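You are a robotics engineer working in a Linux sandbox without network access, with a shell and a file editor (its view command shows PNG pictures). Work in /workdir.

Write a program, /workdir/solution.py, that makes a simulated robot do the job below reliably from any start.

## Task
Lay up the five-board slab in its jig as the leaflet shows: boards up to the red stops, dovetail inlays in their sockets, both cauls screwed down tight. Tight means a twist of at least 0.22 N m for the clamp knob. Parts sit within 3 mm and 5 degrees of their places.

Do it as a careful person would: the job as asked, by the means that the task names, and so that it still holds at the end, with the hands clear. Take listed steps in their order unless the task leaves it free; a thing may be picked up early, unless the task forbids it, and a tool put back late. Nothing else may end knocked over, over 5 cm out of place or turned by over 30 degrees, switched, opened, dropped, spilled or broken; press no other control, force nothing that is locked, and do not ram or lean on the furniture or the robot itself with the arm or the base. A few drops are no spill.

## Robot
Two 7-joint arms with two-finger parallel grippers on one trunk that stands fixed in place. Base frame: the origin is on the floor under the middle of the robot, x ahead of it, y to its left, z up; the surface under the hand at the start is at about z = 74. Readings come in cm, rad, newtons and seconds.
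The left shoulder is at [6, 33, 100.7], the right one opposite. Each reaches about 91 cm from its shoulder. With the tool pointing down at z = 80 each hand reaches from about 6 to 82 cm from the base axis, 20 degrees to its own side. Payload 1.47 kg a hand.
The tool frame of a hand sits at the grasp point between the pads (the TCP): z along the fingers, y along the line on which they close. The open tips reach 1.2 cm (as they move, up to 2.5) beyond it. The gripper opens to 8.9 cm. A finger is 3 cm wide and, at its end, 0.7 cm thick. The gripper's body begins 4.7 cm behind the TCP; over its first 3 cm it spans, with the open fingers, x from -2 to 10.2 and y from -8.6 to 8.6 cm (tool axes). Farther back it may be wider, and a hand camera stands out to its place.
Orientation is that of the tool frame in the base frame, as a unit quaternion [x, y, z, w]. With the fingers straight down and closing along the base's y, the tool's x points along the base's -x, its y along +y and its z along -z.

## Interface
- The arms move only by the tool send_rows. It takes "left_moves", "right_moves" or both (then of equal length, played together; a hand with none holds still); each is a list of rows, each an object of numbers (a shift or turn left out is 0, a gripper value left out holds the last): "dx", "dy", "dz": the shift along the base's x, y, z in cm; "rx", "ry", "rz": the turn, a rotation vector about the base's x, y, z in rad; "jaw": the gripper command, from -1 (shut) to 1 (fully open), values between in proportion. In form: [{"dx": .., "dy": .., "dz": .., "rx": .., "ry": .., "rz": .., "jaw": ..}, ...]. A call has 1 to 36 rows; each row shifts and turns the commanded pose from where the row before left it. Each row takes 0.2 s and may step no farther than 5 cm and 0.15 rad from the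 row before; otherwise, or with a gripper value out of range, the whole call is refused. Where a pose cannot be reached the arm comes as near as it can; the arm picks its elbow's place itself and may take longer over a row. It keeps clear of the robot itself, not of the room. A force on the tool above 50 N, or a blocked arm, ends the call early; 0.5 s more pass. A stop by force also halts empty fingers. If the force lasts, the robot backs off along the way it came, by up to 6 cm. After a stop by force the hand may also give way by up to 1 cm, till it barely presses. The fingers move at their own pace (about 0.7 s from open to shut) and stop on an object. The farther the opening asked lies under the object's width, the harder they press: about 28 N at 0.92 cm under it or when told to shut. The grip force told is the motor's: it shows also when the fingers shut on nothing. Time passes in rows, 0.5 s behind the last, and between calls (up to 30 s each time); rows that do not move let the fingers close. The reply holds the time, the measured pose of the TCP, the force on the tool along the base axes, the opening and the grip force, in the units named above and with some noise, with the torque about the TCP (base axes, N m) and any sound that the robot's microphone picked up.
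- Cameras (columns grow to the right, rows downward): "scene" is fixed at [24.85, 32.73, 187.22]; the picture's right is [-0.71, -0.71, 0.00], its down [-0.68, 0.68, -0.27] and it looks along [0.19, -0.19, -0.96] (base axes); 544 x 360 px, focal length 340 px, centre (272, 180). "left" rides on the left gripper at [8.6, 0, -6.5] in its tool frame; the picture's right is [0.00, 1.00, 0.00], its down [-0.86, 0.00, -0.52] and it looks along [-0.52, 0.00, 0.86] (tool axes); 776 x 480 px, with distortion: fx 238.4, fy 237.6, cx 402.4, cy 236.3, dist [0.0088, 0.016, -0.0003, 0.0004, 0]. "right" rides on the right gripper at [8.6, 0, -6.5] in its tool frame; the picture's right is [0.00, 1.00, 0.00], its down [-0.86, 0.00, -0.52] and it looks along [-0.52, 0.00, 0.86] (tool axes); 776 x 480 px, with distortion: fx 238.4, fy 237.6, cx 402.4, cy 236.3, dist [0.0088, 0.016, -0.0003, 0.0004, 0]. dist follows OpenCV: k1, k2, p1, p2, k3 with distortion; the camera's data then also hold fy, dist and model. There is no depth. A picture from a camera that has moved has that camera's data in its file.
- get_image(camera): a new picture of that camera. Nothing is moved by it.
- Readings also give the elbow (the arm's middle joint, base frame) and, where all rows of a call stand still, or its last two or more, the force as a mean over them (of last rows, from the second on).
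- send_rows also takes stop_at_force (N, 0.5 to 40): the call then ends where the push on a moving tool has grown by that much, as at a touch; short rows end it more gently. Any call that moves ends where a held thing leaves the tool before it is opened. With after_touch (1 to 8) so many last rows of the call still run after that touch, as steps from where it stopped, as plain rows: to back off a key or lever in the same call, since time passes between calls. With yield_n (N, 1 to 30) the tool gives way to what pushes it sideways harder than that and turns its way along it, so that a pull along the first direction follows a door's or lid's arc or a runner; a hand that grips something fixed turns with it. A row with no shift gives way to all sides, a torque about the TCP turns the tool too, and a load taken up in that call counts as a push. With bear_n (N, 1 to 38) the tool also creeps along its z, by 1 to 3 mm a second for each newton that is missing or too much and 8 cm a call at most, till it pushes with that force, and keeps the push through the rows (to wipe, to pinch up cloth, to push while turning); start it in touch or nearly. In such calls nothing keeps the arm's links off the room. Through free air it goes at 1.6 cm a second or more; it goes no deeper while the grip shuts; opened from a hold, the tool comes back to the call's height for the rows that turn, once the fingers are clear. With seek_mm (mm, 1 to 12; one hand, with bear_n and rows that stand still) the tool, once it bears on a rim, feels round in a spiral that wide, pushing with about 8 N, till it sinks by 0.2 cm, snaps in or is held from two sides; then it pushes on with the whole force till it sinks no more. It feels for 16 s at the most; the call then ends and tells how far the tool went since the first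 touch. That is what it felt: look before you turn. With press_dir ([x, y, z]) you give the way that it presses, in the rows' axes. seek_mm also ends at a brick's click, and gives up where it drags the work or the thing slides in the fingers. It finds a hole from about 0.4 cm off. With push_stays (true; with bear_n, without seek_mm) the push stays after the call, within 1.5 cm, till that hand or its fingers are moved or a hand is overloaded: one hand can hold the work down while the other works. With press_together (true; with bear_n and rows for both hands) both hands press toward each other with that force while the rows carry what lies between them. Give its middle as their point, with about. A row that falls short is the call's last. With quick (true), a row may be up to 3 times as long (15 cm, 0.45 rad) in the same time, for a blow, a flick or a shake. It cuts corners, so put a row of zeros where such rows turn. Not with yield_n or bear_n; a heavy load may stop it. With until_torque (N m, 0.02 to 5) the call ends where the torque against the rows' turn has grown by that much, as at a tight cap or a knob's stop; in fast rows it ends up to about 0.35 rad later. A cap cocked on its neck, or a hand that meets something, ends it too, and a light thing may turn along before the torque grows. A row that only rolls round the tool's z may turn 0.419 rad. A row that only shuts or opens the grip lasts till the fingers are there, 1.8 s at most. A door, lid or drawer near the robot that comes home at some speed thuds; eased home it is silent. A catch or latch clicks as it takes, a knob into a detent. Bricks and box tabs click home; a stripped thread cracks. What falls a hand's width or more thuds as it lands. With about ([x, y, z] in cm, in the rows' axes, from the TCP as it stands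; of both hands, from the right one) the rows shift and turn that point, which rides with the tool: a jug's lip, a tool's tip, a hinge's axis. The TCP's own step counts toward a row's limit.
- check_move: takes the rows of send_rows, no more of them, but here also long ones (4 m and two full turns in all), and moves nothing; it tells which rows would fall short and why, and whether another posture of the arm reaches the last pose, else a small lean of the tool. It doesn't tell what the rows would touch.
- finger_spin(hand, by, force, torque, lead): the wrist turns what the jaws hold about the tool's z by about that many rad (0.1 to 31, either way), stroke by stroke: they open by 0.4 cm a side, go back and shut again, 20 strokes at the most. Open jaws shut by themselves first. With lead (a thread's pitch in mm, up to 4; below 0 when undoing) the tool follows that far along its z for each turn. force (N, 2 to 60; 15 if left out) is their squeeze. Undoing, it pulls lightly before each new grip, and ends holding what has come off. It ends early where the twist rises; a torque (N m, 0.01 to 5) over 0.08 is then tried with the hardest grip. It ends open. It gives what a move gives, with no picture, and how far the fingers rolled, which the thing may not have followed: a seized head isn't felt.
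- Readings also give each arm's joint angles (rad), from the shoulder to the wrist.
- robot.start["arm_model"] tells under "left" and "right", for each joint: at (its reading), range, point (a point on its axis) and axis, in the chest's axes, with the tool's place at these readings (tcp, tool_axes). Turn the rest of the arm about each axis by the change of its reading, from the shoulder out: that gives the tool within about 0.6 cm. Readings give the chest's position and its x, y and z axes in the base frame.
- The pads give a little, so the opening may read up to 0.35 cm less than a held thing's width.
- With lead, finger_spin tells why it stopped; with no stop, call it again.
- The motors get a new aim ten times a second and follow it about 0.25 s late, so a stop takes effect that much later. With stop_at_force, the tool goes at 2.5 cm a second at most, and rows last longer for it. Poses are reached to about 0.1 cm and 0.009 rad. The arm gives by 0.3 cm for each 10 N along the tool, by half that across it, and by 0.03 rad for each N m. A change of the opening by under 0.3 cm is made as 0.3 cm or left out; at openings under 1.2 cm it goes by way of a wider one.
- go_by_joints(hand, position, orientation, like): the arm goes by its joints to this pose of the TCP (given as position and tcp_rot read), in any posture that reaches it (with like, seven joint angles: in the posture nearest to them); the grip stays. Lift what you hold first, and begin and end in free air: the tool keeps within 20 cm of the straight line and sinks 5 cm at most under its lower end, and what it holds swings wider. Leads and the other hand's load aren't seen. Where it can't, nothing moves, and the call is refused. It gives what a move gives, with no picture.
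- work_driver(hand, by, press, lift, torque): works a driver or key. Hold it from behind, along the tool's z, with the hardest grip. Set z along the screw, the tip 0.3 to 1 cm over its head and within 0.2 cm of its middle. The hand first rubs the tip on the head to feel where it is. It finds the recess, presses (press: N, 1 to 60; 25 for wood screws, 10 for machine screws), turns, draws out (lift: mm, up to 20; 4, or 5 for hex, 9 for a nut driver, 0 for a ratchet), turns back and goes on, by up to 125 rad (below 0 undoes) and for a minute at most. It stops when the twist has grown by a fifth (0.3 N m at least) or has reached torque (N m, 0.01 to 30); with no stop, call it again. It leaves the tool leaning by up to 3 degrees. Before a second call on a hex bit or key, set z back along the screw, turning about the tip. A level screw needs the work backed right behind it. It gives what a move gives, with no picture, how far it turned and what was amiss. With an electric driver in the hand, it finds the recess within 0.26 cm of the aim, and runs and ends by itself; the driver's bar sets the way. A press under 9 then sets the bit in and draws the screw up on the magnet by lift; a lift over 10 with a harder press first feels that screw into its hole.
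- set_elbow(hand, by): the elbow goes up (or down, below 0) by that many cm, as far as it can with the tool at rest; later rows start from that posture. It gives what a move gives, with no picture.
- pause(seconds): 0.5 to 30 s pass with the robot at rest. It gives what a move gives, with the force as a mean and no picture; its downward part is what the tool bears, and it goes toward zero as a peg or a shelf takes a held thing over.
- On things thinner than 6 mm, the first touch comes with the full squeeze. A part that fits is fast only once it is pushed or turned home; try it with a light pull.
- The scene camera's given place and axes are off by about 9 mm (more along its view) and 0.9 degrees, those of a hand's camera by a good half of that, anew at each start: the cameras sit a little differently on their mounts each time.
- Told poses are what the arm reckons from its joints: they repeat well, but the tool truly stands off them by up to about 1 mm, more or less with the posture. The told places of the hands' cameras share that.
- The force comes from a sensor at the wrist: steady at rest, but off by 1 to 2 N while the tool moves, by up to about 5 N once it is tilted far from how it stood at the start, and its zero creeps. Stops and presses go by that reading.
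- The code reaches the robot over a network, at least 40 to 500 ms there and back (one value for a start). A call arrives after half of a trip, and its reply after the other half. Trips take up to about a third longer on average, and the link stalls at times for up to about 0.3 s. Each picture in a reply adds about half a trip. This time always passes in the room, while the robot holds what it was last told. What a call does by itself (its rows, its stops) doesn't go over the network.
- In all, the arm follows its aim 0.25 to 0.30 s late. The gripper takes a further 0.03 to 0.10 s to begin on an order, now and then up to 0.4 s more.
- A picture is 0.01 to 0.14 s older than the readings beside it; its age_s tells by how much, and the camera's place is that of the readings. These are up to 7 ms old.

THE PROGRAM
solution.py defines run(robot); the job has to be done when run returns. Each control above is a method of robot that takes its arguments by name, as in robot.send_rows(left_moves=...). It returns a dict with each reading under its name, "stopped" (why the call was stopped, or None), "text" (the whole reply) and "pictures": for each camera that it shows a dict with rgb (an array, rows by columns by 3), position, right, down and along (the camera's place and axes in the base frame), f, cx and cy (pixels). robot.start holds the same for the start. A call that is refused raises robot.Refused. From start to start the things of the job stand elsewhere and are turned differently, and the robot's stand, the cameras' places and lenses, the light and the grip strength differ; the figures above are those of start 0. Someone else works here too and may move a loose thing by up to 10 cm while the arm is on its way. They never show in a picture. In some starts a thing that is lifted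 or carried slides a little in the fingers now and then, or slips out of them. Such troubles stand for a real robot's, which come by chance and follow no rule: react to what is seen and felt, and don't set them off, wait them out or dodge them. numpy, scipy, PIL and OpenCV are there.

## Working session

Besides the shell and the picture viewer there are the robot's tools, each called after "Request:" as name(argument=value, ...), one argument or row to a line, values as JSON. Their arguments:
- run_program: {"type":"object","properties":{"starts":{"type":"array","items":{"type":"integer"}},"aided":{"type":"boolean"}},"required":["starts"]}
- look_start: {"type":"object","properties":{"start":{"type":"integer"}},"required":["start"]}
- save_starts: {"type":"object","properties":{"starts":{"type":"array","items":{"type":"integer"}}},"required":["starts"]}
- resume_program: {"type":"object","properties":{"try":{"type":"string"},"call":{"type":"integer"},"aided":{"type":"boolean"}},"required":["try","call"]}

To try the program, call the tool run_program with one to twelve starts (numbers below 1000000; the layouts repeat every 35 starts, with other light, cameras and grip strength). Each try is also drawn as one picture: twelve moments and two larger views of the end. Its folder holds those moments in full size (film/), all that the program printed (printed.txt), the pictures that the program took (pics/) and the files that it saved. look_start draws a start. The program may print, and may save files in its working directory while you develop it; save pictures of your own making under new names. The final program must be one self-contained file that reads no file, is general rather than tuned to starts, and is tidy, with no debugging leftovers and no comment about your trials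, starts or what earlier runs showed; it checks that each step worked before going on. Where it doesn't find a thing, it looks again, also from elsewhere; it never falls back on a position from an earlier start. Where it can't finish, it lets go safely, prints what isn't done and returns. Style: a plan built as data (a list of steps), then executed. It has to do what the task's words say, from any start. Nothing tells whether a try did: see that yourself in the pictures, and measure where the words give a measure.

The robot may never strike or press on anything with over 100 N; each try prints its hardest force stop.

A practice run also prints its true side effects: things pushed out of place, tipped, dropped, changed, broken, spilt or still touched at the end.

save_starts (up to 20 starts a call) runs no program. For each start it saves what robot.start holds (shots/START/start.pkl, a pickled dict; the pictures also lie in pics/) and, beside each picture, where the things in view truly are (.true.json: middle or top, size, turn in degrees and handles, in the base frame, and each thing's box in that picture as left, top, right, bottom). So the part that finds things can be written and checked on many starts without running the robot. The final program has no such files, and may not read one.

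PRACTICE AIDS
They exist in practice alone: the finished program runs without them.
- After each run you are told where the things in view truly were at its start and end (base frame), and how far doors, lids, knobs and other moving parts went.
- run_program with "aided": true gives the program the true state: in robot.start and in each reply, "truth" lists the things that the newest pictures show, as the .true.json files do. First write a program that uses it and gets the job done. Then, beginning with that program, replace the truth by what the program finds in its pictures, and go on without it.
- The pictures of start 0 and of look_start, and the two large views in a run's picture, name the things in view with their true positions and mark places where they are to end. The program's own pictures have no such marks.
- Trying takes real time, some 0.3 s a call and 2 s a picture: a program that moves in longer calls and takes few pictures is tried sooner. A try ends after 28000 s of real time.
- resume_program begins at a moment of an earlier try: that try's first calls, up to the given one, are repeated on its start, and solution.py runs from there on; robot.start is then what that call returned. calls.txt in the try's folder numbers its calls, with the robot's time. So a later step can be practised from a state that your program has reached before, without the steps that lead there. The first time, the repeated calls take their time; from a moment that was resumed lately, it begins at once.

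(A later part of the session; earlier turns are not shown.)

Request:
run_program(
  starts=[77,80,84,86,89,91,92,93,98,101,103,97],
)

```text
start 77: the program ran to its end; ended at 1737 s after 915 calls; force stops 0; side effects: none; picture: runs/024_start77/film.png
truly, at the start (base frame, cm): grey slab board middle [50.4, 45.5, 75.0], turned -89.0 degrees; dovetail inlay middle [44.1, -25.0, 75.2], turned 20.0 degrees; dovetail inlay middle [36.4, -26.4, 75.2], turned 151.0 degrees; pink slab board middle [76.0, 42.1, 75.0], turned -63.0 degrees; dovetail inlay middle [31.8, -34.4, 75.2], turned 99.0 degrees; dovetail inlay middle [46.6, -41.4, 75.2], turned 143.0 degrees; cream slab board middle [35.5, 45.7, 75.0], turned -90.0 degrees; dovetail inlay middle [46.1, -47.2, 75.2], turned 50.0 degrees; red slab board middle [61.0, 42.6, 75.0], turned -87.0 degrees; dovetail inlay middle [56.3, -29.9, 75.2], turned 77.0 degrees; dovetail inlay middle [71.3, -19.2, 75.2], turned -32.0 degrees; brown slab board middle [42.8, 40.0, 75.0], turned -93.0 degrees; clamping caul middle [48.7, -8.4, 75.0], turned -97.0 degrees; clamping caul middle [50.8, -17.2, 75.0], turned -87.0 degrees; clamp knob middle [51.7, -23.3, 75.0], turned -2.0 degrees; clamp knob middle [71.5, -40.1, 75.0], turned -20.0 degrees
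truly, at the end (base frame, cm): grey slab board middle [42.8, 10.0, 78.0], turned -90.0 degrees; dovetail inlay middle [49.3, 12.1, 79.2], turned 90.0 degrees; dovetail inlay middle [58.1, 14.5, 79.2], turned -90.0 degrees; pink slab board middle [47.2, 10.0, 78.0], turned -90.0 degrees; dovetail inlay middle [45.0, 7.1, 79.2], turned 90.0 degrees; dovetail inlay middle [49.3, 3.9, 79.2], turned -90.0 degrees; cream slab board middle [51.6, 10.0, 78.0], turned -90.0 degrees; dovetail inlay middle [58.1, 4.9, 79.2], turned 90.0 degrees; red slab board middle [56.0, 10.0, 78.0], turned -90.0 degrees; dovetail inlay middle [53.8, 8.7, 79.2], turned 90.0 degrees; dovetail inlay middle [45.0, 16.1, 79.2], turned 90.0 degrees; brown slab board middle [60.4, 10.0, 78.0], turned -90.0 degrees; clamping caul middle [50.5, -0.5, 80.0], turned -90.0 degrees; clamping caul middle [50.5, 20.5, 80.0], turned 90.0 degrees; clamp knob middle [64.5, 20.5, 82.0], turned -31.0 degrees; clamp knob middle [36.5, 20.5, 82.0], turned 3.0 degrees
fit the left caul: the caul slipped out of the fingers
The slab is laid up and clamped.

start 80: the program ran to its end; ended at 1916 s after 1023 calls; force stops 0; side effects: none; picture: runs/024_start80/film.png
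truly, at the start (base frame, cm): grey slab board middle [56.2, 30.8, 75.0], turned -86.0 degrees; dovetail inlay middle [69.6, -33.2, 75.2], turned 46.0 degrees; dovetail inlay middle [72.1, -19.0, 75.2], turned 86.0 degrees; pink slab board middle [82.0, 33.1, 75.0], turned 133.0 degrees; dovetail inlay middle [51.5, -45.9, 75.2], turned -152.0 degrees; dovetail inlay middle [48.2, -31.6, 75.2], turned -166.0 degrees; cream slab board middle [39.7, 32.9, 75.0], turned -95.0 degrees; dovetail inlay middle [60.4, -39.6, 75.2], turned -137.0 degrees; red slab board middle [63.2, 31.5, 75.0], turned 91.0 degrees; dovetail inlay middle [41.1, -33.4, 75.2], turned 88.0 degrees; dovetail inlay middle [71.8, -52.5, 75.2], turned 68.0 degrees; brown slab board middle [47.6, 35.8, 75.0], turned -88.0 degrees; clamping caul middle [52.4, -20.7, 75.0], turned -90.0 degrees; clamping caul middle [55.2, -25.6, 75.0], turned -91.0 degrees; clamp knob middle [58.5, -52.6, 75.0], turned -128.0 degrees; clamp knob middle [79.0, -36.5, 75.0], turned 86.0 degrees
truly, at the end (base frame, cm): grey slab board middle [47.8, 0.0, 78.0], turned -90.0 degrees; dovetail inlay middle [63.2, -5.1, 79.2], turned 90.0 degrees; dovetail inlay middle [50.0, -2.9, 79.2], turned 90.0 degrees; pink slab board middle [52.2, 0.0, 78.0], turned -90.0 degrees; dovetail inlay middle [58.7, -1.3, 79.2], turned -90.0 degrees; dovetail inlay middle [54.4, -6.1, 79.2], turned -90.0 degrees; cream slab board middle [56.6, 0.0, 78.0], turned -90.0 degrees; dovetail inlay middle [63.2, 4.5, 79.2], turned -90.0 degrees; red slab board middle [61.0, 0.0, 78.0], turned -90.0 degrees; dovetail inlay middle [54.4, 2.1, 79.2], turned 90.0 degrees; dovetail inlay middle [50.0, 6.0, 79.2], turned 90.0 degrees; brown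 slab board middle [65.4, 0.0, 78.0], turned -90.0 degrees; clamping caul middle [55.5, 10.5, 80.0], turned -90.0 degrees; clamping caul middle [55.5, -10.4, 80.0], turned -90.0 degrees; clamp knob middle [41.5, -10.5, 82.0], turned -87.0 degrees; clamp knob middle [69.5, 10.5, 82.0], turned 83.0 degrees
lay the grey board: the grey board is no longer where it was
The slab is laid up and clamped.

start 84: the program ran to its end; ended at 1793 s after 995 calls; force stops 0; side effects: none; picture: runs/024_start84/film.png
truly, at the start (base frame, cm): grey slab board middle [55.5, 41.0, 75.0], turned -88.0 degrees; dovetail inlay middle [78.2, -35.9, 75.2], turned -32.0 degrees; dovetail inlay middle [84.9, -15.3, 75.2], turned 178.0 degrees; pink slab board middle [74.9, 47.7, 75.0], turned -76.0 degrees; dovetail inlay middle [72.3, -29.9, 75.2], turned -101.0 degrees; dovetail inlay middle [44.2, -24.8, 75.2], turned -173.0 degrees; cream slab board middle [41.2, 40.3, 75.0], turned -88.0 degrees; dovetail inlay middle [40.7, -44.0, 75.2], turned 128.0 degrees; red slab board middle [63.2, 41.5, 75.0], turned 91.0 degrees; dovetail inlay middle [47.1, -44.6, 75.2], turned 88.0 degrees; dovetail inlay middle [36.5, -14.7, 75.2], turned 162.0 degrees; brown slab board middle [48.4, 44.6, 75.0], turned -90.0 degrees; clamping caul middle [58.3, -9.4, 75.0], turned -90.0 degrees; clamping caul middle [55.4, -16.1, 75.0], turned -85.0 degrees; clamp knob middle [50.7, -34.9, 75.0], turned -169.0 degrees; clamp knob middle [67.9, -37.7, 75.0], turned 131.0 degrees
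truly, at the end (base frame, cm): grey slab board middle [47.8, 10.0, 78.0], turned -90.0 degrees; dovetail inlay middle [50.0, 7.0, 79.2], turned 90.0 degrees; dovetail inlay middle [50.0, 16.1, 79.2], turned -90.0 degrees; pink slab board middle [52.2, 10.0, 78.0], turned -90.0 degrees; dovetail inlay middle [63.2, 4.9, 79.2], turned -90.0 degrees; dovetail inlay middle [58.8, 8.7, 79.2], turned -90.0 degrees; cream slab board middle [56.6, 10.0, 78.0], turned -90.0 degrees; dovetail inlay middle [54.4, 12.0, 79.2], turned -90.0 degrees; red slab board middle [61.0, 10.0, 78.0], turned -90.0 degrees; dovetail inlay middle [54.4, 3.9, 79.2], turned 90.0 degrees; dovetail inlay middle [63.2, 14.5, 79.2], turned -90.0 degrees; brown slab board middle [65.4, 10.0, 78.0], turned -90.0 degrees; clamping caul middle [55.6, -0.4, 80.0], turned -90.0 degrees; clamping caul middle [55.5, 20.6, 80.0], turned 90.0 degrees; clamp knob middle [69.5, -0.5, 82.0], turned 123.0 degrees; clamp knob middle [69.5, 20.5, 82.0], turned -156.0 degrees
set inlay 2 between cream and pink: the fingers missed the inlay
The slab is laid up and clamped.

start 86: the program ran to its end; ended at 1674 s after 971 calls; force stops 0; side effects: none; picture: runs/024_start86/film.png
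truly, at the start (base frame, cm): grey slab board middle [50.7, 37.7, 75.0], turned -88.0 degrees; dovetail inlay middle [60.3, -28.5, 75.2], turned 13.0 degrees; dovetail inlay middle [36.6, -31.6, 75.2], turned -49.0 degrees; pink slab board middle [82.7, 33.2, 75.0], turned -89.0 degrees; dovetail inlay middle [71.3, -8.3, 75.2], turned -143.0 degrees; dovetail inlay middle [32.8, -8.7, 75.2], turned -56.0 degrees; cream slab board middle [35.1, 35.8, 75.0], turned -95.0 degrees; dovetail inlay middle [69.1, -28.0, 75.2], turned 15.0 degrees; red slab board middle [60.5, 33.3, 75.0], turned 89.0 degrees; dovetail inlay middle [49.3, -46.6, 75.2], turned -153.0 degrees; dovetail inlay middle [44.4, -41.6, 75.2], turned -161.0 degrees; brown slab board middle [42.4, 37.6, 75.0], turned -89.0 degrees; clamping caul middle [50.3, -14.2, 75.0], turned -90.0 degrees; clamping caul middle [47.9, -23.1, 75.0], turned -89.0 degrees; clamp knob middle [65.8, -38.6, 75.0], turned 138.0 degrees; clamp knob middle [70.2, -17.3, 75.0], turned -17.0 degrees
truly, at the end (base frame, cm): grey slab board middle [42.8, 5.0, 78.0], turned -90.0 degrees; dovetail inlay middle [45.0, 11.1, 79.2], turned 90.0 degrees; dovetail inlay middle [49.4, 7.0, 79.2], turned 90.0 degrees; pink slab board middle [47.2, 5.0, 78.0], turned -90.0 degrees; dovetail inlay middle [49.4, -1.1, 79.2], turned -90.0 degrees; dovetail inlay middle [45.0, 2.0, 79.2], turned -91.0 degrees; cream slab board middle [51.6, 5.0, 78.0], turned -90.0 degrees; dovetail inlay middle [53.8, 3.6, 79.2], turned 90.0 degrees; red slab board middle [56.0, 5.0, 78.0], turned -90.0 degrees; dovetail inlay middle [58.2, 9.4, 79.2], turned -90.0 degrees; dovetail inlay middle [58.1, -0.1, 79.2], turned -90.0 degrees; brown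 slab board middle [60.4, 5.0, 78.0], turned -90.0 degrees; clamping caul middle [50.5, 15.4, 80.0], turned -90.0 degrees; clamping caul middle [50.6, -5.5, 80.0], turned -90.0 degrees; clamp knob middle [36.5, 15.5, 82.0], turned -178.0 degrees; clamp knob middle [36.5, -5.5, 82.0], turned 1.0 degrees
The slab is laid up and clamped.

start 89: the program ran to its end; ended at 1836 s after 1048 calls; force stops 0; side effects: none; picture: runs/024_start89/film.png
truly, at the start (base frame, cm): grey slab board middle [56.3, 37.4, 75.0], turned -89.0 degrees; dovetail inlay middle [45.6, -37.1, 75.2], turned 34.0 degrees; dovetail inlay middle [61.1, -27.9, 75.2], turned 148.0 degrees; pink slab board middle [73.9, 40.9, 75.0], turned 93.0 degrees; dovetail inlay middle [81.3, -25.2, 75.2], turned -27.0 degrees; dovetail inlay middle [47.4, -42.7, 75.2], turned 81.0 degrees; cream slab board middle [38.8, 38.0, 75.0], turned -92.0 degrees; dovetail inlay middle [75.9, -29.1, 75.2], turned 111.0 degrees; red slab board middle [64.0, 36.1, 75.0], turned 83.0 degrees; dovetail inlay middle [39.9, -36.6, 75.2], turned -54.0 degrees; dovetail inlay middle [83.2, -40.6, 75.2], turned 135.0 degrees; brown slab board middle [48.0, 35.3, 75.0], turned -91.0 degrees; clamping caul middle [58.3, -12.0, 75.0], turned -92.0 degrees; clamping caul middle [58.2, -18.6, 75.0], turned -94.0 degrees; clamp knob middle [52.2, -31.6, 75.0], turned 179.0 degrees; clamp knob middle [68.2, -31.0, 75.0], turned -94.0 degrees
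truly, at the end (base frame, cm): grey slab board middle [47.8, 5.0, 78.0], turned -90.0 degrees; dovetail inlay middle [63.2, -0.1, 79.2], turned 90.0 degrees; dovetail inlay middle [63.2, 9.4, 79.2], turned -90.0 degrees; pink slab board middle [52.2, 5.0, 78.0], turned -90.0 degrees; dovetail inlay middle [50.0, 11.1, 79.2], turned 91.0 degrees; dovetail inlay middle [58.8, 3.7, 79.2], turned 90.0 degrees; cream slab board middle [56.6, 5.0, 78.0], turned -90.0 degrees; dovetail inlay middle [54.4, -1.2, 79.2], turned 90.0 degrees; red slab board middle [61.0, 5.0, 78.0], turned -90.0 degrees; dovetail inlay middle [54.4, 7.0, 79.2], turned 90.0 degrees; dovetail inlay middle [50.0, 2.0, 79.2], turned -89.0 degrees; brown slab board middle [65.4, 5.0, 78.0], turned -90.0 degrees; clamping caul middle [55.5, -5.5, 80.0], turned -90.0 degrees; clamping caul middle [55.6, 15.5, 80.0], turned 90.0 degrees; clamp knob middle [69.5, 15.5, 82.0], turned 161.0 degrees; clamp knob middle [69.5, -5.5, 82.0], turned -113.0 degrees
lay the pink board: the pink board slipped out of the fingers
lay the grey board: the grey board slipped out of the fingers
The slab is laid up and clamped.

start 91: the program ran to its end; ended at 1681 s after 1012 calls; force stops 0; side effects: none; picture: runs/024_start91/film.png
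truly, at the start (base frame, cm): grey slab board middle [51.5, 33.1, 75.0], turned -87.0 degrees; dovetail inlay middle [48.9, -39.8, 75.2], turned 89.0 degrees; dovetail inlay middle [72.5, -30.7, 75.2], turned -130.0 degrees; pink slab board middle [66.0, 29.7, 75.0], turned -85.0 degrees; dovetail inlay middle [52.3, -54.9, 75.2], turned -136.0 degrees; dovetail inlay middle [74.1, -22.1, 75.2], turned -50.0 degrees; cream slab board middle [36.9, 33.2, 75.0], turned -88.0 degrees; dovetail inlay middle [37.4, -44.1, 75.2], turned -34.0 degrees; red slab board middle [58.2, 31.5, 75.0], turned 91.0 degrees; dovetail inlay middle [66.1, -35.1, 75.2], turned -146.0 degrees; dovetail inlay middle [69.2, 0.7, 75.2], turned -75.0 degrees; brown slab board middle [44.1, 31.6, 75.0], turned -93.0 degrees; clamping caul middle [47.5, -17.5, 75.0], turned -92.0 degrees; clamping caul middle [49.4, -24.4, 75.0], turned -94.0 degrees; clamp knob middle [33.3, -37.4, 75.0], turned -27.0 degrees; clamp knob middle [57.9, -35.4, 75.0], turned 161.0 degrees
truly, at the end (base frame, cm): grey slab board middle [42.8, 0.0, 78.0], turned -90.0 degrees; dovetail inlay middle [53.7, -1.4, 79.2], turned 90.0 degrees; dovetail inlay middle [45.0, 6.0, 79.2], turned -90.0 degrees; pink slab board middle [47.2, 0.0, 78.0], turned -90.0 degrees; dovetail inlay middle [58.1, 4.5, 79.2], turned -90.0 degrees; dovetail inlay middle [49.4, -6.1, 79.2], turned 90.0 degrees; cream slab board middle [51.6, 0.0, 78.0], turned -90.0 degrees; dovetail inlay middle [49.4, 2.0, 79.2], turned 90.0 degrees; red slab board middle [56.0, 0.0, 78.0], turned -90.0 degrees; dovetail inlay middle [58.1, -5.1, 79.2], turned -90.0 degrees; dovetail inlay middle [45.0, -3.0, 79.2], turned -90.0 degrees;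 brown slab board middle [60.4, 0.0, 78.0], turned -90.0 degrees; clamping caul middle [50.6, -10.5, 80.0], turned 90.0 degrees; clamping caul middle [50.5, 10.5, 80.0], turned -90.0 degrees; clamp knob middle [64.5, -10.5, 82.0], turned -8.0 degrees; clamp knob middle [64.5, 10.5, 82.0], turned -176.0 degrees
set inlay 1 between brown and red: the inlay is no longer where it was
The slab is laid up and clamped.

start 92: the program ran to its end; ended at 2158 s after 1011 calls; force stops 0; side effects: none; picture: runs/024_start92/film.png
truly, at the start (base frame, cm): grey slab board middle [55.2, 33.0, 75.0], turned -87.0 degrees; dovetail inlay middle [55.7, -40.7, 75.2], turned -151.0 degrees; dovetail inlay middle [51.9, -32.3, 75.2], turned -111.0 degrees; pink slab board middle [72.6, 27.8, 75.0], turned -83.0 degrees; dovetail inlay middle [38.3, -12.0, 75.2], turned 180.0 degrees; dovetail inlay middle [43.3, -36.2, 75.2], turned 177.0 degrees; cream slab board middle [41.0, 32.5, 75.0], turned -89.0 degrees; dovetail inlay middle [77.8, -29.9, 75.2], turned 51.0 degrees; red slab board middle [62.6, 34.7, 75.0], turned 93.0 degrees; dovetail inlay middle [68.1, -31.7, 75.2], turned -171.0 degrees; dovetail inlay middle [64.1, -52.4, 75.2], turned -38.0 degrees; brown slab board middle [47.5, 28.6, 75.0], turned -91.0 degrees; clamping caul middle [57.2, -17.7, 75.0], turned -91.0 degrees; clamping caul middle [57.1, -25.3, 75.0], turned -91.0 degrees; clamp knob middle [80.7, -40.3, 75.0], turned -145.0 degrees; clamp knob middle [62.1, -38.3, 75.0], turned 154.0 degrees
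truly, at the end (base frame, cm): grey slab board middle [47.8, 0.0, 78.0], turned -90.0 degrees; dovetail inlay middle [63.1, -5.2, 79.2], turned -90.0 degrees; dovetail inlay middle [63.1, 4.4, 79.2], turned -90.0 degrees; pink slab board middle [52.2, 0.0, 78.0], turned -90.0 degrees; dovetail inlay middle [49.9, 6.0, 79.2], turned -90.0 degrees; dovetail inlay middle [54.3, 2.0, 79.2], turned -90.0 degrees; cream slab board middle [56.6, 0.0, 78.0], turned -90.0 degrees; dovetail inlay middle [50.0, -3.0, 79.2], turned 90.0 degrees; red slab board middle [61.0, 0.0, 78.0], turned -90.0 degrees; dovetail inlay middle [58.7, -1.4, 79.2], turned -90.0 degrees; dovetail inlay middle [54.3, -6.2, 79.2], turned 90.0 degrees; brown slab board middle [65.4, 0.0, 78.0], turned -90.0 degrees; clamping caul middle [55.6, -10.5, 80.0], turned -90.0 degrees; clamping caul middle [55.6, 10.5, 80.0], turned -90.0 degrees; clamp knob middle [69.5, 10.5, 82.0], turned -138.0 degrees; clamp knob middle [69.5, -10.5, 82.0], turned 119.0 degrees
lay the red board: the red board is no longer where it was
lay the cream board: the cream board slipped out of the fingers
The slab is laid up and clamped.

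start 93: the program ran to its end; ended at 2163 s after 1191 calls; force stops 0; side effects: none; picture: runs/024_start93/film.png
truly, at the start (base frame, cm): grey slab board middle [61.7, 34.7, 75.0], turned -89.0 degrees; dovetail inlay middle [45.7, -25.7, 75.2], turned -85.0 degrees; dovetail inlay middle [55.3, -36.6, 75.2], turned 42.0 degrees; pink slab board middle [81.4, 37.0, 75.0], turned -91.0 degrees; dovetail inlay middle [76.3, -26.9, 75.2], turned 85.0 degrees; dovetail inlay middle [55.3, -43.5, 75.2], turned -141.0 degrees; cream slab board middle [47.1, 42.0, 75.0], turned -87.0 degrees; dovetail inlay middle [80.3, -6.8, 75.2], turned -60.0 degrees; red slab board middle [68.2, 36.5, 75.0], turned 91.0 degrees; dovetail inlay middle [59.4, -27.9, 75.2], turned -35.0 degrees; dovetail inlay middle [60.6, -34.3, 75.2], turned 18.0 degrees; brown slab board middle [54.3, 37.4, 75.0], turned -92.0 degrees; clamping caul middle [62.4, -14.2, 75.0], turned -89.0 degrees; clamping caul middle [67.4, -20.6, 75.0], turned -96.0 degrees; clamp knob middle [56.6, -51.0, 75.0], turned 55.0 degrees; clamp knob middle [74.7, -35.9, 75.0], turned -74.0 degrees
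truly, at the end (base frame, cm): grey slab board middle [52.8, 5.0, 78.0], turned -90.0 degrees; dovetail inlay middle [68.2, 9.4, 79.2], turned -90.0 degrees; dovetail inlay middle [63.7, 3.7, 79.2], turned 90.0 degrees; pink slab board middle [57.2, 5.0, 78.0], turned -90.0 degrees; dovetail inlay middle [55.0, 11.1, 79.2], turned 90.0 degrees; dovetail inlay middle [68.1, -0.2, 79.2], turned -90.0 degrees; cream slab board middle [61.6, 5.0, 78.0], turned -90.0 degrees; dovetail inlay middle [55.0, 2.1, 79.2], turned 90.0 degrees; red slab board middle [66.0, 5.0, 78.0], turned -90.0 degrees; dovetail inlay middle [59.4, 7.1, 79.2], turned 90.0 degrees; dovetail inlay middle [59.4, -1.2, 79.2], turned 90.0 degrees; brown slab board middle [70.4, 5.0, 78.0], turned -90.0 degrees; clamping caul middle [60.6, -5.5, 80.0], turned -90.0 degrees; clamping caul middle [60.4, 15.5, 80.0], turned 90.0 degrees; clamp knob middle [46.5, 15.5, 82.0], turned 90.0 degrees; clamp knob middle [74.5, 15.5, 82.0], turned -66.0 degrees
lay the pink board: the pink board slipped out of the fingers
lay the grey board: the grey board is not clear in the fingers
set inlay 1 between brown and red: the inlay slipped out of the fingers
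fit the right caul: the caul slipped out of the fingers
The slab is laid up and clamped.

start 98: the program ran to its end; ended at 2149 s after 1109 calls; force stops 0; side effects: none; picture: runs/024_start98/film.png
truly, at the start (base frame, cm): grey slab board middle [55.5, 40.2, 75.0], turned -88.0 degrees; dovetail inlay middle [36.9, -2.1, 75.2], turned -155.0 degrees; dovetail inlay middle [60.5, -46.9, 75.2], turned -162.0 degrees; pink slab board middle [75.5, 30.9, 75.0], turned -92.0 degrees; dovetail inlay middle [58.7, -28.0, 75.2], turned 155.0 degrees; dovetail inlay middle [57.4, -20.8, 75.2], turned -119.0 degrees; cream slab board middle [40.2, 42.2, 75.0], turned -93.0 degrees; dovetail inlay middle [50.2, -31.6, 75.2], turned -130.0 degrees; red slab board middle [63.2, 41.5, 75.0], turned 91.0 degrees; dovetail inlay middle [71.0, -23.9, 75.2], turned -11.0 degrees; dovetail inlay middle [81.6, -16.6, 75.2], turned -136.0 degrees; brown slab board middle [47.4, 42.8, 75.0], turned -91.0 degrees; clamping caul middle [53.1, -9.3, 75.0], turned -87.0 degrees; clamping caul middle [55.5, -15.7, 75.0], turned -90.0 degrees; clamp knob middle [48.4, -42.0, 75.0], turned -109.0 degrees; clamp knob middle [81.7, -24.1, 75.0], turned 52.0 degrees
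truly, at the end (base frame, cm): grey slab board middle [47.8, 10.0, 78.0], turned -90.0 degrees; dovetail inlay middle [63.1, 14.5, 79.2], turned -90.0 degrees; dovetail inlay middle [54.3, 12.1, 79.2], turned -90.0 degrees; pink slab board middle [52.2, 10.0, 78.0], turned -90.0 degrees; dovetail inlay middle [50.0, 16.0, 79.2], turned -90.0 degrees; dovetail inlay middle [58.7, 8.6, 79.2], turned -90.0 degrees; cream slab board middle [56.6, 10.0, 78.0], turned -90.0 degrees; dovetail inlay middle [63.1, 4.9, 79.2], turned -90.0 degrees; red slab board middle [61.0, 10.0, 78.0], turned -90.0 degrees; dovetail inlay middle [54.3, 3.8, 79.2], turned 90.0 degrees; dovetail inlay middle [50.0, 7.0, 79.2], turned -90.0 degrees; brown slab board middle [65.3, 10.0, 78.0], turned -90.0 degrees; clamping caul middle [55.5, 20.6, 80.0], turned -90.0 degrees; clamping caul middle [55.6, -0.5, 80.0], turned -90.0 degrees; clamp knob middle [69.5, -0.5, 82.0], turned -97.0 degrees; clamp knob middle [41.5, -0.5, 82.0], turned 45.0 degrees
lay the red board: the red board is no longer where it was
push the slab up to the stops: the boards are not flush
push the slab up to the stops: the boards are not flush
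The slab is laid up and clamped.

start 101: the program ran to its end; ended at 1716 s after 1003 calls; force stops 0; side effects: none; picture: runs/024_start101/film.png
truly, at the start (base frame, cm): grey slab board middle [51.0, 32.3, 75.0], turned -94.0 degrees; dovetail inlay middle [48.0, -52.9, 75.2], turned -24.0 degrees; dovetail inlay middle [38.5, -16.8, 75.2], turned -7.0 degrees; pink slab board middle [73.7, 40.5, 75.0], turned -96.0 degrees; dovetail inlay middle [64.8, -33.3, 75.2], turned 84.0 degrees; dovetail inlay middle [77.1, -27.0, 75.2], turned 46.0 degrees; cream slab board middle [34.4, 30.4, 75.0], turned -86.0 degrees; dovetail inlay middle [86.8, -25.0, 75.2], turned 166.0 degrees; red slab board middle [62.5, 30.2, 75.0], turned 94.0 degrees; dovetail inlay middle [37.3, -41.4, 75.2], turned -100.0 degrees; dovetail inlay middle [71.1, -9.3, 75.2], turned -47.0 degrees; brown slab board middle [42.9, 29.3, 75.0], turned -91.0 degrees; clamping caul middle [59.0, -18.1, 75.0], turned -84.0 degrees; clamping caul middle [53.6, -26.7, 75.0], turned -90.0 degrees; clamp knob middle [44.3, -37.2, 75.0], turned 115.0 degrees; clamp knob middle [57.9, -34.3, 75.0], turned 93.0 degrees
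truly, at the end (base frame, cm): grey slab board middle [42.8, 0.0, 78.0], turned -90.0 degrees; dovetail inlay middle [53.8, -1.3, 79.2], turned 90.0 degrees; dovetail inlay middle [49.4, -6.1, 79.2], turned 90.0 degrees; pink slab board middle [47.2, 0.0, 78.0], turned -90.0 degrees; dovetail inlay middle [58.2, 4.5, 79.2], turned 90.0 degrees; dovetail inlay middle [45.0, 6.1, 79.2], turned 90.0 degrees; cream slab board middle [51.6, 0.0, 78.0], turned -90.0 degrees; dovetail inlay middle [45.0, -3.0, 79.2], turned -89.0 degrees; red slab board middle [56.0, 0.0, 78.0], turned -90.0 degrees; dovetail inlay middle [58.1, -5.2, 79.2], turned -90.0 degrees; dovetail inlay middle [49.4, 2.1, 79.2], turned -90.0 degrees; brown slab board middle [60.4, 0.0, 78.0], turned -90.0 degrees; clamping caul middle [50.6, -10.6, 80.0], turned 90.0 degrees; clamping caul middle [50.6, 10.6, 80.0], turned -90.0 degrees; clamp knob middle [36.5, -10.5, 82.0], turned 139.0 degrees; clamp knob middle [36.5, 10.5, 82.0], turned 138.0 degrees
The slab is laid up and clamped.

start 103: the program ran to its end; ended at 1821 s after 1076 calls; force stops 0; side effects: none; picture: runs/024_start103/film.png
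truly, at the start (base frame, cm): grey slab board middle [55.8, 36.5, 75.0], turned -89.0 degrees; dovetail inlay middle [67.1, -40.6, 75.2], turned 177.0 degrees; dovetail inlay middle [39.0, -22.7, 75.2], turned 113.0 degrees; pink slab board middle [71.3, 36.2, 75.0], turned -96.0 degrees; dovetail inlay middle [38.3, -10.0, 75.2], turned 67.0 degrees; dovetail inlay middle [36.9, -17.0, 75.2], turned -22.0 degrees; cream slab board middle [38.9, 35.7, 75.0], turned -88.0 degrees; dovetail inlay middle [81.2, -34.7, 75.2], turned -66.0 degrees; red slab board middle [62.3, 34.3, 75.0], turned 92.0 degrees; dovetail inlay middle [71.6, -40.2, 75.2], turned 9.0 degrees; dovetail inlay middle [61.0, -41.8, 75.2], turned -46.0 degrees; brown slab board middle [48.2, 35.9, 75.0], turned -91.0 degrees; clamping caul middle [55.5, -14.5, 75.0], turned -90.0 degrees; clamping caul middle [63.0, -23.8, 75.0], turned -91.0 degrees; clamp knob middle [40.6, -49.7, 75.0], turned -90.0 degrees; clamp knob middle [55.8, -35.7, 75.0], turned 101.0 degrees
truly, at the end (base frame, cm): grey slab board middle [47.8, 5.0, 78.0], turned -90.0 degrees; dovetail inlay middle [58.8, 3.6, 79.2], turned -90.0 degrees; dovetail inlay middle [63.1, 9.4, 79.2], turned 90.0 degrees; pink slab board middle [52.2, 5.0, 78.0], turned -90.0 degrees; dovetail inlay middle [50.0, 11.0, 79.2], turned 89.0 degrees; dovetail inlay middle [54.4, -1.2, 79.2], turned -90.0 degrees; cream slab board middle [56.6, 5.0, 78.0], turned -90.0 degrees; dovetail inlay middle [50.0, 2.0, 79.2], turned -90.0 degrees; red slab board middle [61.0, 5.0, 78.0], turned -90.0 degrees; dovetail inlay middle [63.2, -0.2, 79.2], turned 90.0 degrees; dovetail inlay middle [54.4, 7.0, 79.2], turned 89.0 degrees; brown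 slab board middle [65.4, 5.0, 78.0], turned -90.0 degrees; clamping caul middle [55.5, -5.5, 80.0], turned -90.0 degrees; clamping caul middle [55.4, 15.5, 80.0], turned 90.0 degrees; clamp knob middle [69.5, -5.5, 82.1], turned 112.0 degrees; clamp knob middle [41.5, 15.5, 82.0], turned 162.0 degrees
run down the near right knob: no knob is in sight
run down the near right knob: no knob is in sight
run down the near right knob: no knob is in sight
run down the near right knob: no knob is in sight
run down the near right knob: no knob is in sight
run down the near right knob: no knob is in sight
run down the near right knob: no knob is in sight
run down the near right knob: no knob is in sight
run down the near right knob: no knob is in sight
run down the near right knob: no knob is in sight
Not done: run down the near right knob; tighten the right knobs; check the slab; clear the hands

start 97: the program ran to its end; ended at 2193 s after 1041 calls; force stops 0; side effects: none; picture: runs/024_start97/film.png
truly, at the start (base frame, cm): grey slab board middle [60.8, 45.3, 75.0], turned -86.0 degrees; dovetail inlay middle [49.1, -33.1, 75.2], turned 127.0 degrees; dovetail inlay middle [42.2, 15.5, 75.2], turned -84.0 degrees; pink slab board middle [76.5, 47.8, 75.0], turned -95.0 degrees; dovetail inlay middle [72.5, -19.6, 75.2], turned 37.0 degrees; dovetail inlay middle [89.0, -18.2, 75.2], turned -57.0 degrees; cream slab board middle [44.5, 43.9, 75.0], turned -79.0 degrees; dovetail inlay middle [60.4, -29.3, 75.2], turned 3.0 degrees; red slab board middle [69.0, 44.0, 75.0], turned 91.0 degrees; dovetail inlay middle [80.9, -5.9, 75.2], turned -170.0 degrees; dovetail inlay middle [54.2, -14.4, 75.2], turned 60.0 degrees; brown slab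 board middle [53.2, 47.3, 75.0], turned -91.0 degrees; clamping caul middle [60.8, -2.6, 75.0], turned -88.0 degrees; clamping caul middle [76.3, -12.1, 75.0], turned -91.0 degrees; clamp knob middle [60.3, -19.0, 75.0], turned -23.0 degrees; clamp knob middle [68.9, -27.5, 75.0], turned -19.0 degrees
truly, at the end (base frame, cm): grey slab board middle [52.8, 15.0, 78.0], turned -90.0 degrees; dovetail inlay middle [55.0, 12.0, 79.2], turned -90.0 degrees; dovetail inlay middle [63.7, 13.6, 79.2], turned -90.0 degrees; pink slab board middle [57.2, 15.0, 78.0], turned -90.0 degrees; dovetail inlay middle [59.4, 17.0, 79.2], turned 90.0 degrees; dovetail inlay middle [55.0, 21.0, 79.2], turned 90.0 degrees; cream slab board middle [61.6, 15.0, 78.0], turned -90.0 degrees; dovetail inlay middle [59.4, 8.8, 79.2], turned 90.0 degrees; red slab board middle [66.0, 15.0, 78.0], turned -90.0 degrees; dovetail inlay middle [68.1, 9.8, 79.2], turned -90.0 degrees; dovetail inlay middle [68.1, 19.4, 79.2], turned 90.0 degrees; brown slab board middle [70.4, 15.0, 78.0], turned -90.0 degrees; clamping caul middle [60.6, 4.4, 80.0], turned 90.0 degrees; clamping caul middle [60.6, 25.5, 80.0], turned 90.0 degrees; clamp knob middle [46.5, 25.5, 82.0], turned 1.0 degrees; clamp knob middle [46.5, 4.5, 82.0], turned 2.0 degrees
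The slab is laid up and clamped.
```

View /workdir/runs/024_start103/film.png

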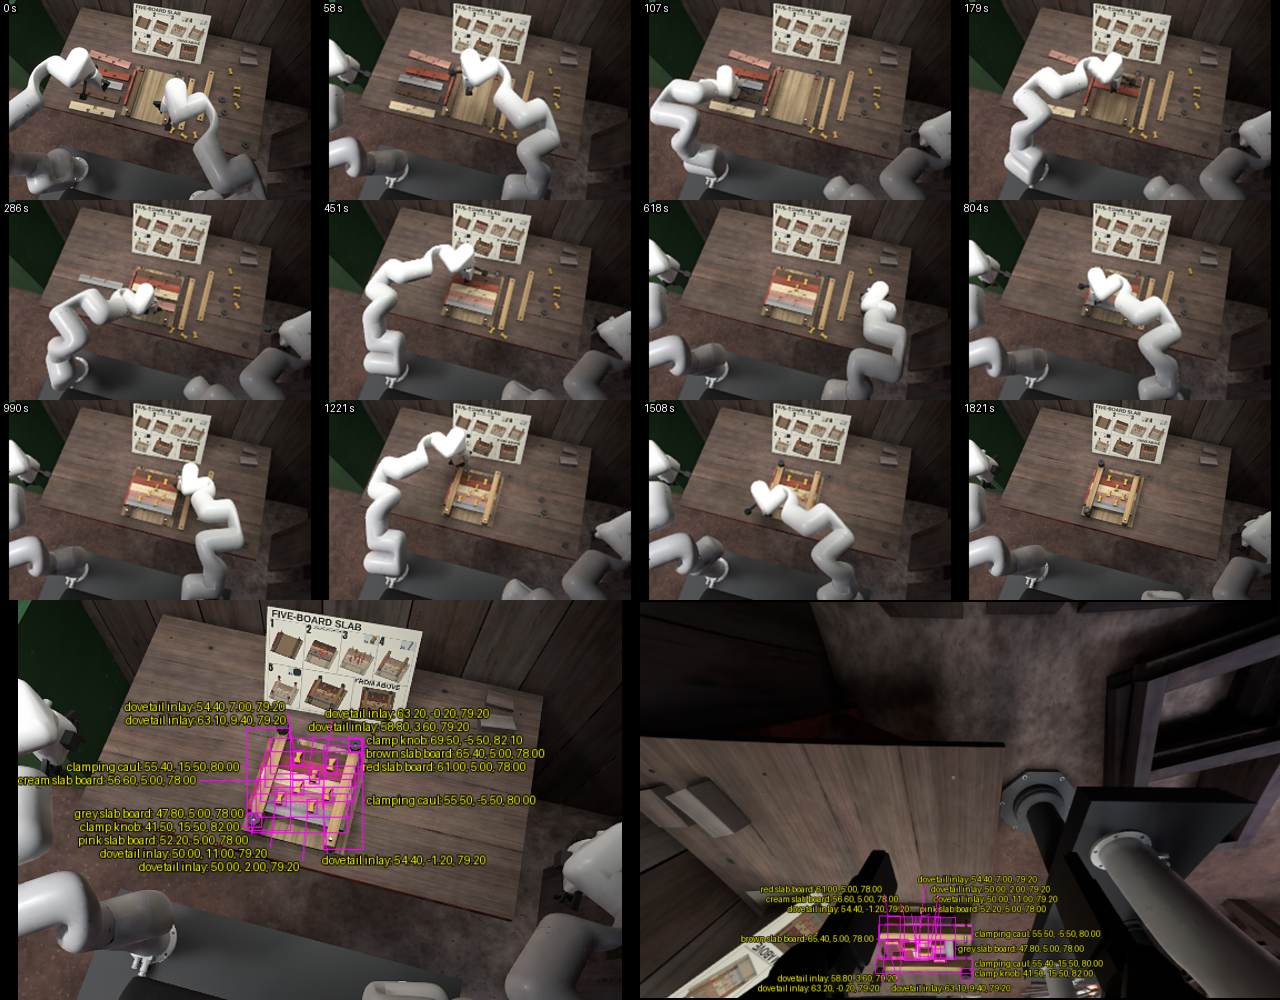

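```bash
cd /workdir && ls runs/024_start103 runs/024_start103/pics | head -30; ls runs/024_start103/pics | wc -l; tail -5 runs/024_start103/calls.txt | cut -c1-200; grep -n "no .* is in sight\|is in sight" dev/src/*.py
```

```text
runs/024_start103:
calls.txt
film
film.png
pics
printed.txt
solution.py

runs/024_start103/pics:
000_left.json
000_left.png
000_right.json
000_right.png
000_scene.json
000_scene.png
005_left.json
005_left.png
009_left.json
009_left.png
012_left.json
012_left.png
016_left.json
016_left.png
029_right.json
029_right.png
033_right.json
033_right.png
037_right.json
037_right.png
051_left.json
208
1072 1813.3 s send_rows
1073 1814.4 s send_rows
1074 1815.4 s send_rows
1075 1816.5 s send_rows
1076 1820.8 s send_rows
dev/src/e_job.py:152:            raise Trouble(f"no {kind.name} is in sight")
```

```bash
cd /workdir && ls runs/024_start103/film; ls runs/024_start103/pics | grep png | tail -50 | tr '\n' ' '; cat dev/lv.py; sed -n 100,215p dev/src/e_job.py
```

```text
00_0s.png
01_58s.png
02_107s.png
03_179s.png
04_286s.png
05_451s.png
06_618s.png
07_804s.png
08_990s.png
09_1221s.png
10_1508s.png
11_1821s.png
389_right.png 393_right.png 398_right.png 404_right.png 425_right.png 430_left.png 436_left.png 442_left.png 467_left.png 473_left.png 477_left.png 490_right.png 494_right.png 500_right.png 519_right.png 539_right.png 544_right.png 548_right.png 560_left.png 564_left.png 571_left.png 590_left.png 610_left.png 626_left.png 655_right.png 658_right.png 662_right.png 668_right.png 671_right.png 676_right.png 681_right.png 685_right.png 689_right.png 694_right.png 697_right.png 703_right.png 708_right.png 712_right.png 716_right.png 728_left.png 732_left.png 739_left.png 803_right.png 807_right.png 814_right.png 865_right.png 869_right.png 882_left.png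 886_left.png 892_left.png # load saved views
import pickle,time,sys,glob,os
os.chdir('/workdir')
_src=''.join(open(f).read() for f in sorted(glob.glob('/workdir/dev/src/[a-y]_*.py')))
exec(compile(_src,'/tmp/all.py','exec')); open('/tmp/all.py','w').write(_src)
sys.path.insert(0,'/workdir/dev')
from mont import mont
from stats import truth
np.set_printoptions(suppress=True, precision=2, linewidth=200)
_K = {k.name: k for k in [*STOCK, JIG, LEAFLET]}
def _dec(v):
    t, x = v
    return Thing(**{k: _dec(y) for k, y in x.items()}) if t == 'T' else _K[x] if t == 'K' else np.array(x) if t == 'A' else x
def P(T):
    e = Rotation.from_matrix(T[:3, :3]).as_euler('ZYX', degrees=True)
    return '(%.2f %.2f %.2f|%.1f %.1f %.1f)' % (*T[:3, 3], e[0], e[1], wrap(e[2], 180) if abs(e[2]) > 135 else e[2])
def rundir(r):
    return r if os.path.isdir(str(r)) else sorted(glob.glob(f'/workdir/runs/{r}*' if isinstance(r,str) else f'/workdir/runs/{r:03d}*'))[0]
def lv(run,n,mount='saved'):
    d=pickle.load(open(f'{rundir(run)}/v{n:04d}.pkl','rb'));pic=dict(d['pic']);pic['rgb']=cv2.imdecode(pic['rgb'],1)
    st=d['state'];a={k:_dec(v) for k,v in st['arms'][d['hand']=='right'].items()}
    v=View(pic,d['tool'],d['opening'],a['mount'] if isinstance(mount,str) else mount,a['bench_tint'])
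    v.arm=a;v.things=[_dec(t) for t in st['things']];v.jig=_dec(st['jig']);v.truth=d['truth'];v.name=d['hand'];v.opening=d['opening']
    return v
def draw(v,items=(),crop=None,scale=1):
    im=np.ascontiguousarray(v.rgb.astype(np.uint8)[...,::-1])
    x0=y0=0
    if crop: x0,y0,x1,y1=crop; im=im[y0:y1,x0:x1]
    im=cv2.resize(im,None,fx=scale,fy=scale,interpolation=cv2.INTER_CUBIC)
    for k,(shape,pose) in enumerate(items):
        pts=apply(pose,shape.points);pts=pts[~shape.hides(pose,pts,v.eye,-0.02)];pts=pts[v.sees(pts)]
        for p in (v.project(pts)-[x0,y0]+0.5)*scale-0.5: cv2.circle(im,(int(round(p[0])),int(round(p[1]))),1 if scale>1 else 0,[(0,255,0),(255,0,255),(255,255,0),(0,0,255)][k%4],-1)
    return im
def show(ims,cols=2,scale=1,labels=None): mont(ims,'/workdir/view/m.png',cols,scale,labels)
class _R:
    class Refused(Exception): pass
    def __init__(s,n=0): s.start=pickle.load(open(f'/workdir/shots/{n}/start.pkl','rb'))
def joiner(run,step):
    s=eval(open(f'{rundir(run)}/state{step}.txt').read()) if not isinstance(run,dict) else run
    j=Joiner(_R());j.bench.jig = _dec(s['jig']); j.bench.things = [_dec(t) for t in s['things']]; j.parked = {getattr(j, n) for n in s['parked']}
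    for a, d in zip(j.arms, s['arms']):
        for k, v in d.items(): setattr(a, k, _dec(v))
    return j
def pics(run): return [int(os.path.basename(f)[1:5]) for f in sorted(glob.glob(rundir(run)+'/v*.pkl'))]
                 (14, 32, 0, 30), (14, 32, -34, -6), (10, 32, -56, -30), (14, 34, 24, 52),
                 (-20, 4, -38, -14), (-20, 4, -58, -34), (-20, 4, 16, 44), (-6, 16, -44, -16), (-6, 16, 18, 46)]
        for area in areas:
            if not any(self.bench.missing(kind) for kind in kinds):
                return
            points = self.area(*area)
            middle = points.mean(axis=0)
            with suppress(OutOfSight):
                self.bench.observe(self.look(self.nearest_arms(middle), points), middle, 34)

    def look_round(self, kind, spot, half, least_merit):
        """Look at a patch from three sides for a part that lies anyhow; return the pictures and its fit, if any."""
        middle, views = np.r_[spot[:2], self.bench.level], []
        points = np.array(prism(polygon(half, 8, *spot[:2]), spot[2] - 2, spot[2] + 2))
        for yaws in ((-80, -50, -110, -140), (0, 25, -25), (80, 50, 110, 140)):
            with suppress(OutOfSight):
                views.append(self.look(self.nearest_arms(middle), points, yaws))
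        if len(views) < 2:
            return views, None
        return views, locate(views, kind, self.bench.things, middle, half + max(kind.size) / 2, least_merit)

    def hunt(self, kind, near, patches):
        """Search so many patches of the bench, the nearest to a point first, for a stray part."""
        bench = self.bench
        grid = apply(bench.jig, list(product((-9, 8, 24), range(-51, 52, 17), [2.5])))
        spots = sorted([np.r_[near[:2], bench.level + 2.5], *grid], key=lambda spot: np.linalg.norm(spot - near))
        for spot in spots[:patches]:
            if not bench.missing(kind):
                return
            views, fit = self.look_round(kind, spot, 10, 0.3 if kind.small else 0.42)
            if fit and kind.small:
                fit = self.look_round(kind, Thing(kind, fit.pose).middle, 4, 0.42)[1]
            if fit:
                bench.add(kind, fit.pose)
            for view in views:
                bench.observe(view, spot, 16)

    def find_lost(self):
        for thing in list(self.bench.lost):
            self.hunt(thing.kind, thing.middle, 6)
            self.bench.lost = [other for other in self.bench.lost if other is not thing]

    def loose_parts(self, kind, place):
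        """The loose parts of a kind, the handiest for a place first; one that lies on the jig must go first."""
        bench = self.bench
        self.find_lost()
        if not bench.loose(kind):
            self.survey([kind])
        if not bench.loose(kind):
            self.hunt(kind, place[:3, 3], 22)
        things = sorted(bench.loose(kind), key=lambda thing: thing.failures + distance(thing.pose, place) / 100)
        if not things:
            raise Trouble(f"no {kind.name} is in sight")
        return [thing for thing in things if thing.middle[2] > bench.level + 2 and thing.failures < 4] or things

    def look_closely(self, arm, thing, yaw):
        """Look at a thing and its neighbours, and tell whether it still lies where it was."""
        before = thing.pose
        yaws = [yaw + turn for turn in (0, 30, -30, 60, -60, 90, -90, 180)]
        view = self.look([arm], apply(thing.pose, thing.kind.shape.corners), yaws)
        self.bench.observe(view, before[:3, 3], 16)
        return thing in self.bench.things and distance(before, thing.pose) < 0.7

    # ---- taking and carrying

    def pick(self, arm, thing, grip):
        bench, kind, target = self.bench, thing.kind, thing.pose @ grip.tool
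        opening = bench.opening_for(target, grip.width, thing, (*SPARES, 0.6))
        if not opening:
            raise Trouble(f"no room for the fingers at the {kind.name}")
        arm.jaws(opening)
        self.go(arm, backed(target, HOVER))
        fit = bench.remeasure(arm.picture(), thing)
        if fit.support < thing.least_support - 0.1 * kind.small or distance(fit.pose, thing.pose) > 0.5:
            self.miss(thing, f"the {kind.name} is no longer where it was")
        if arm.feel(target, 5, 0.45) and distance(arm.tool, target) > 0.3:
            self.miss(thing, f"the fingers met something above the {kind.name}")
        arm.jaws(0)
        if arm.opening < 0.6 or (grip.exact and abs(arm.opening - grip.width + 0.1) > 0.4):
            self.miss(thing, f"the fingers missed the {kind.name}")
        offset = twist_between(inverse(grip.tool), inverse(arm.tool) @ thing.pose)
        arm.load, arm.load_pose = thing, twisted(inverse(grip.tool), offset * [1, 0, 1, 0, 1, 0])
        arm.taken_at, arm.dropped = target, False
        bench.things.remove(thing)
        bottom = kind.heights(thing.pose).min() - bench.level
        if arm.feel(raised(target, max(HOVER, (STUD_TOP + 1 - bottom) * (kind is CAUL and bottom > 1))), 12, 0.5):
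            arm.feel(target, 4)
            self.miss(self.release(arm), f"the {kind.name} is caught on something")
        if not kind.small:
            self.inspect_load(arm, grip.exact)

    def miss(self, thing, complaint):
        self.bench.lose(thing)
        raise Trouble(complaint)

    def inspect_load(self, arm, exact=True):
        """Measure how the part sits in the fingers now, and return the picture. In an exact grip it cannot roll."""
        view, kind, tool = arm.picture(), arm.load.kind, arm.tool
        if kind.small:
            spans, slack, lenience = [search_span(y=0.1, z=0.9)], [0.005, 0.005, 0.3, 0.001, 0.001, 0.001], 0.28
        else:
            spans = [search_span(x=0.6 * wide, y=0.2, z=0.5 * wide, pitch=5 * wide) for wide in (0.4, 1, 2)]
            slack = [0.5, 0.1, 0.3, 0.015, 0.15, 0.015] if exact else [0.5, 0.3, 0.3, 0.1, 0.15, 0.1]
            lenience = 0 if exact else 0.12
        fits = [fit_edges([view], kind.shape, tool @ arm.load_pose, span, np.array(slack), axes=tool[:3, :3])
                for span in spans]
        best = max(fits, key=lambda fit: fit.support + 0.04 * (fit is fits[0]))
        if best.support < arm.load.least_support - lenience:
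            raise Trouble(f"the {kind.name} is not clear in the fingers")
        slide = twist_between(arm.load_pose, inverse(tool) @ best.pose)
        possible = [0, 0, slide[2] > 0.2, 0, 0, 0] if kind.small else [1, 0, 1, 0, 1, 0]
        arm.load_pose = twisted(arm.load_pose, slide * possible)
        return view

    def carry(self, arm, pose):
        """Bring the load to a pose in free air, whatever it does in the fingers; return the last picture."""
```

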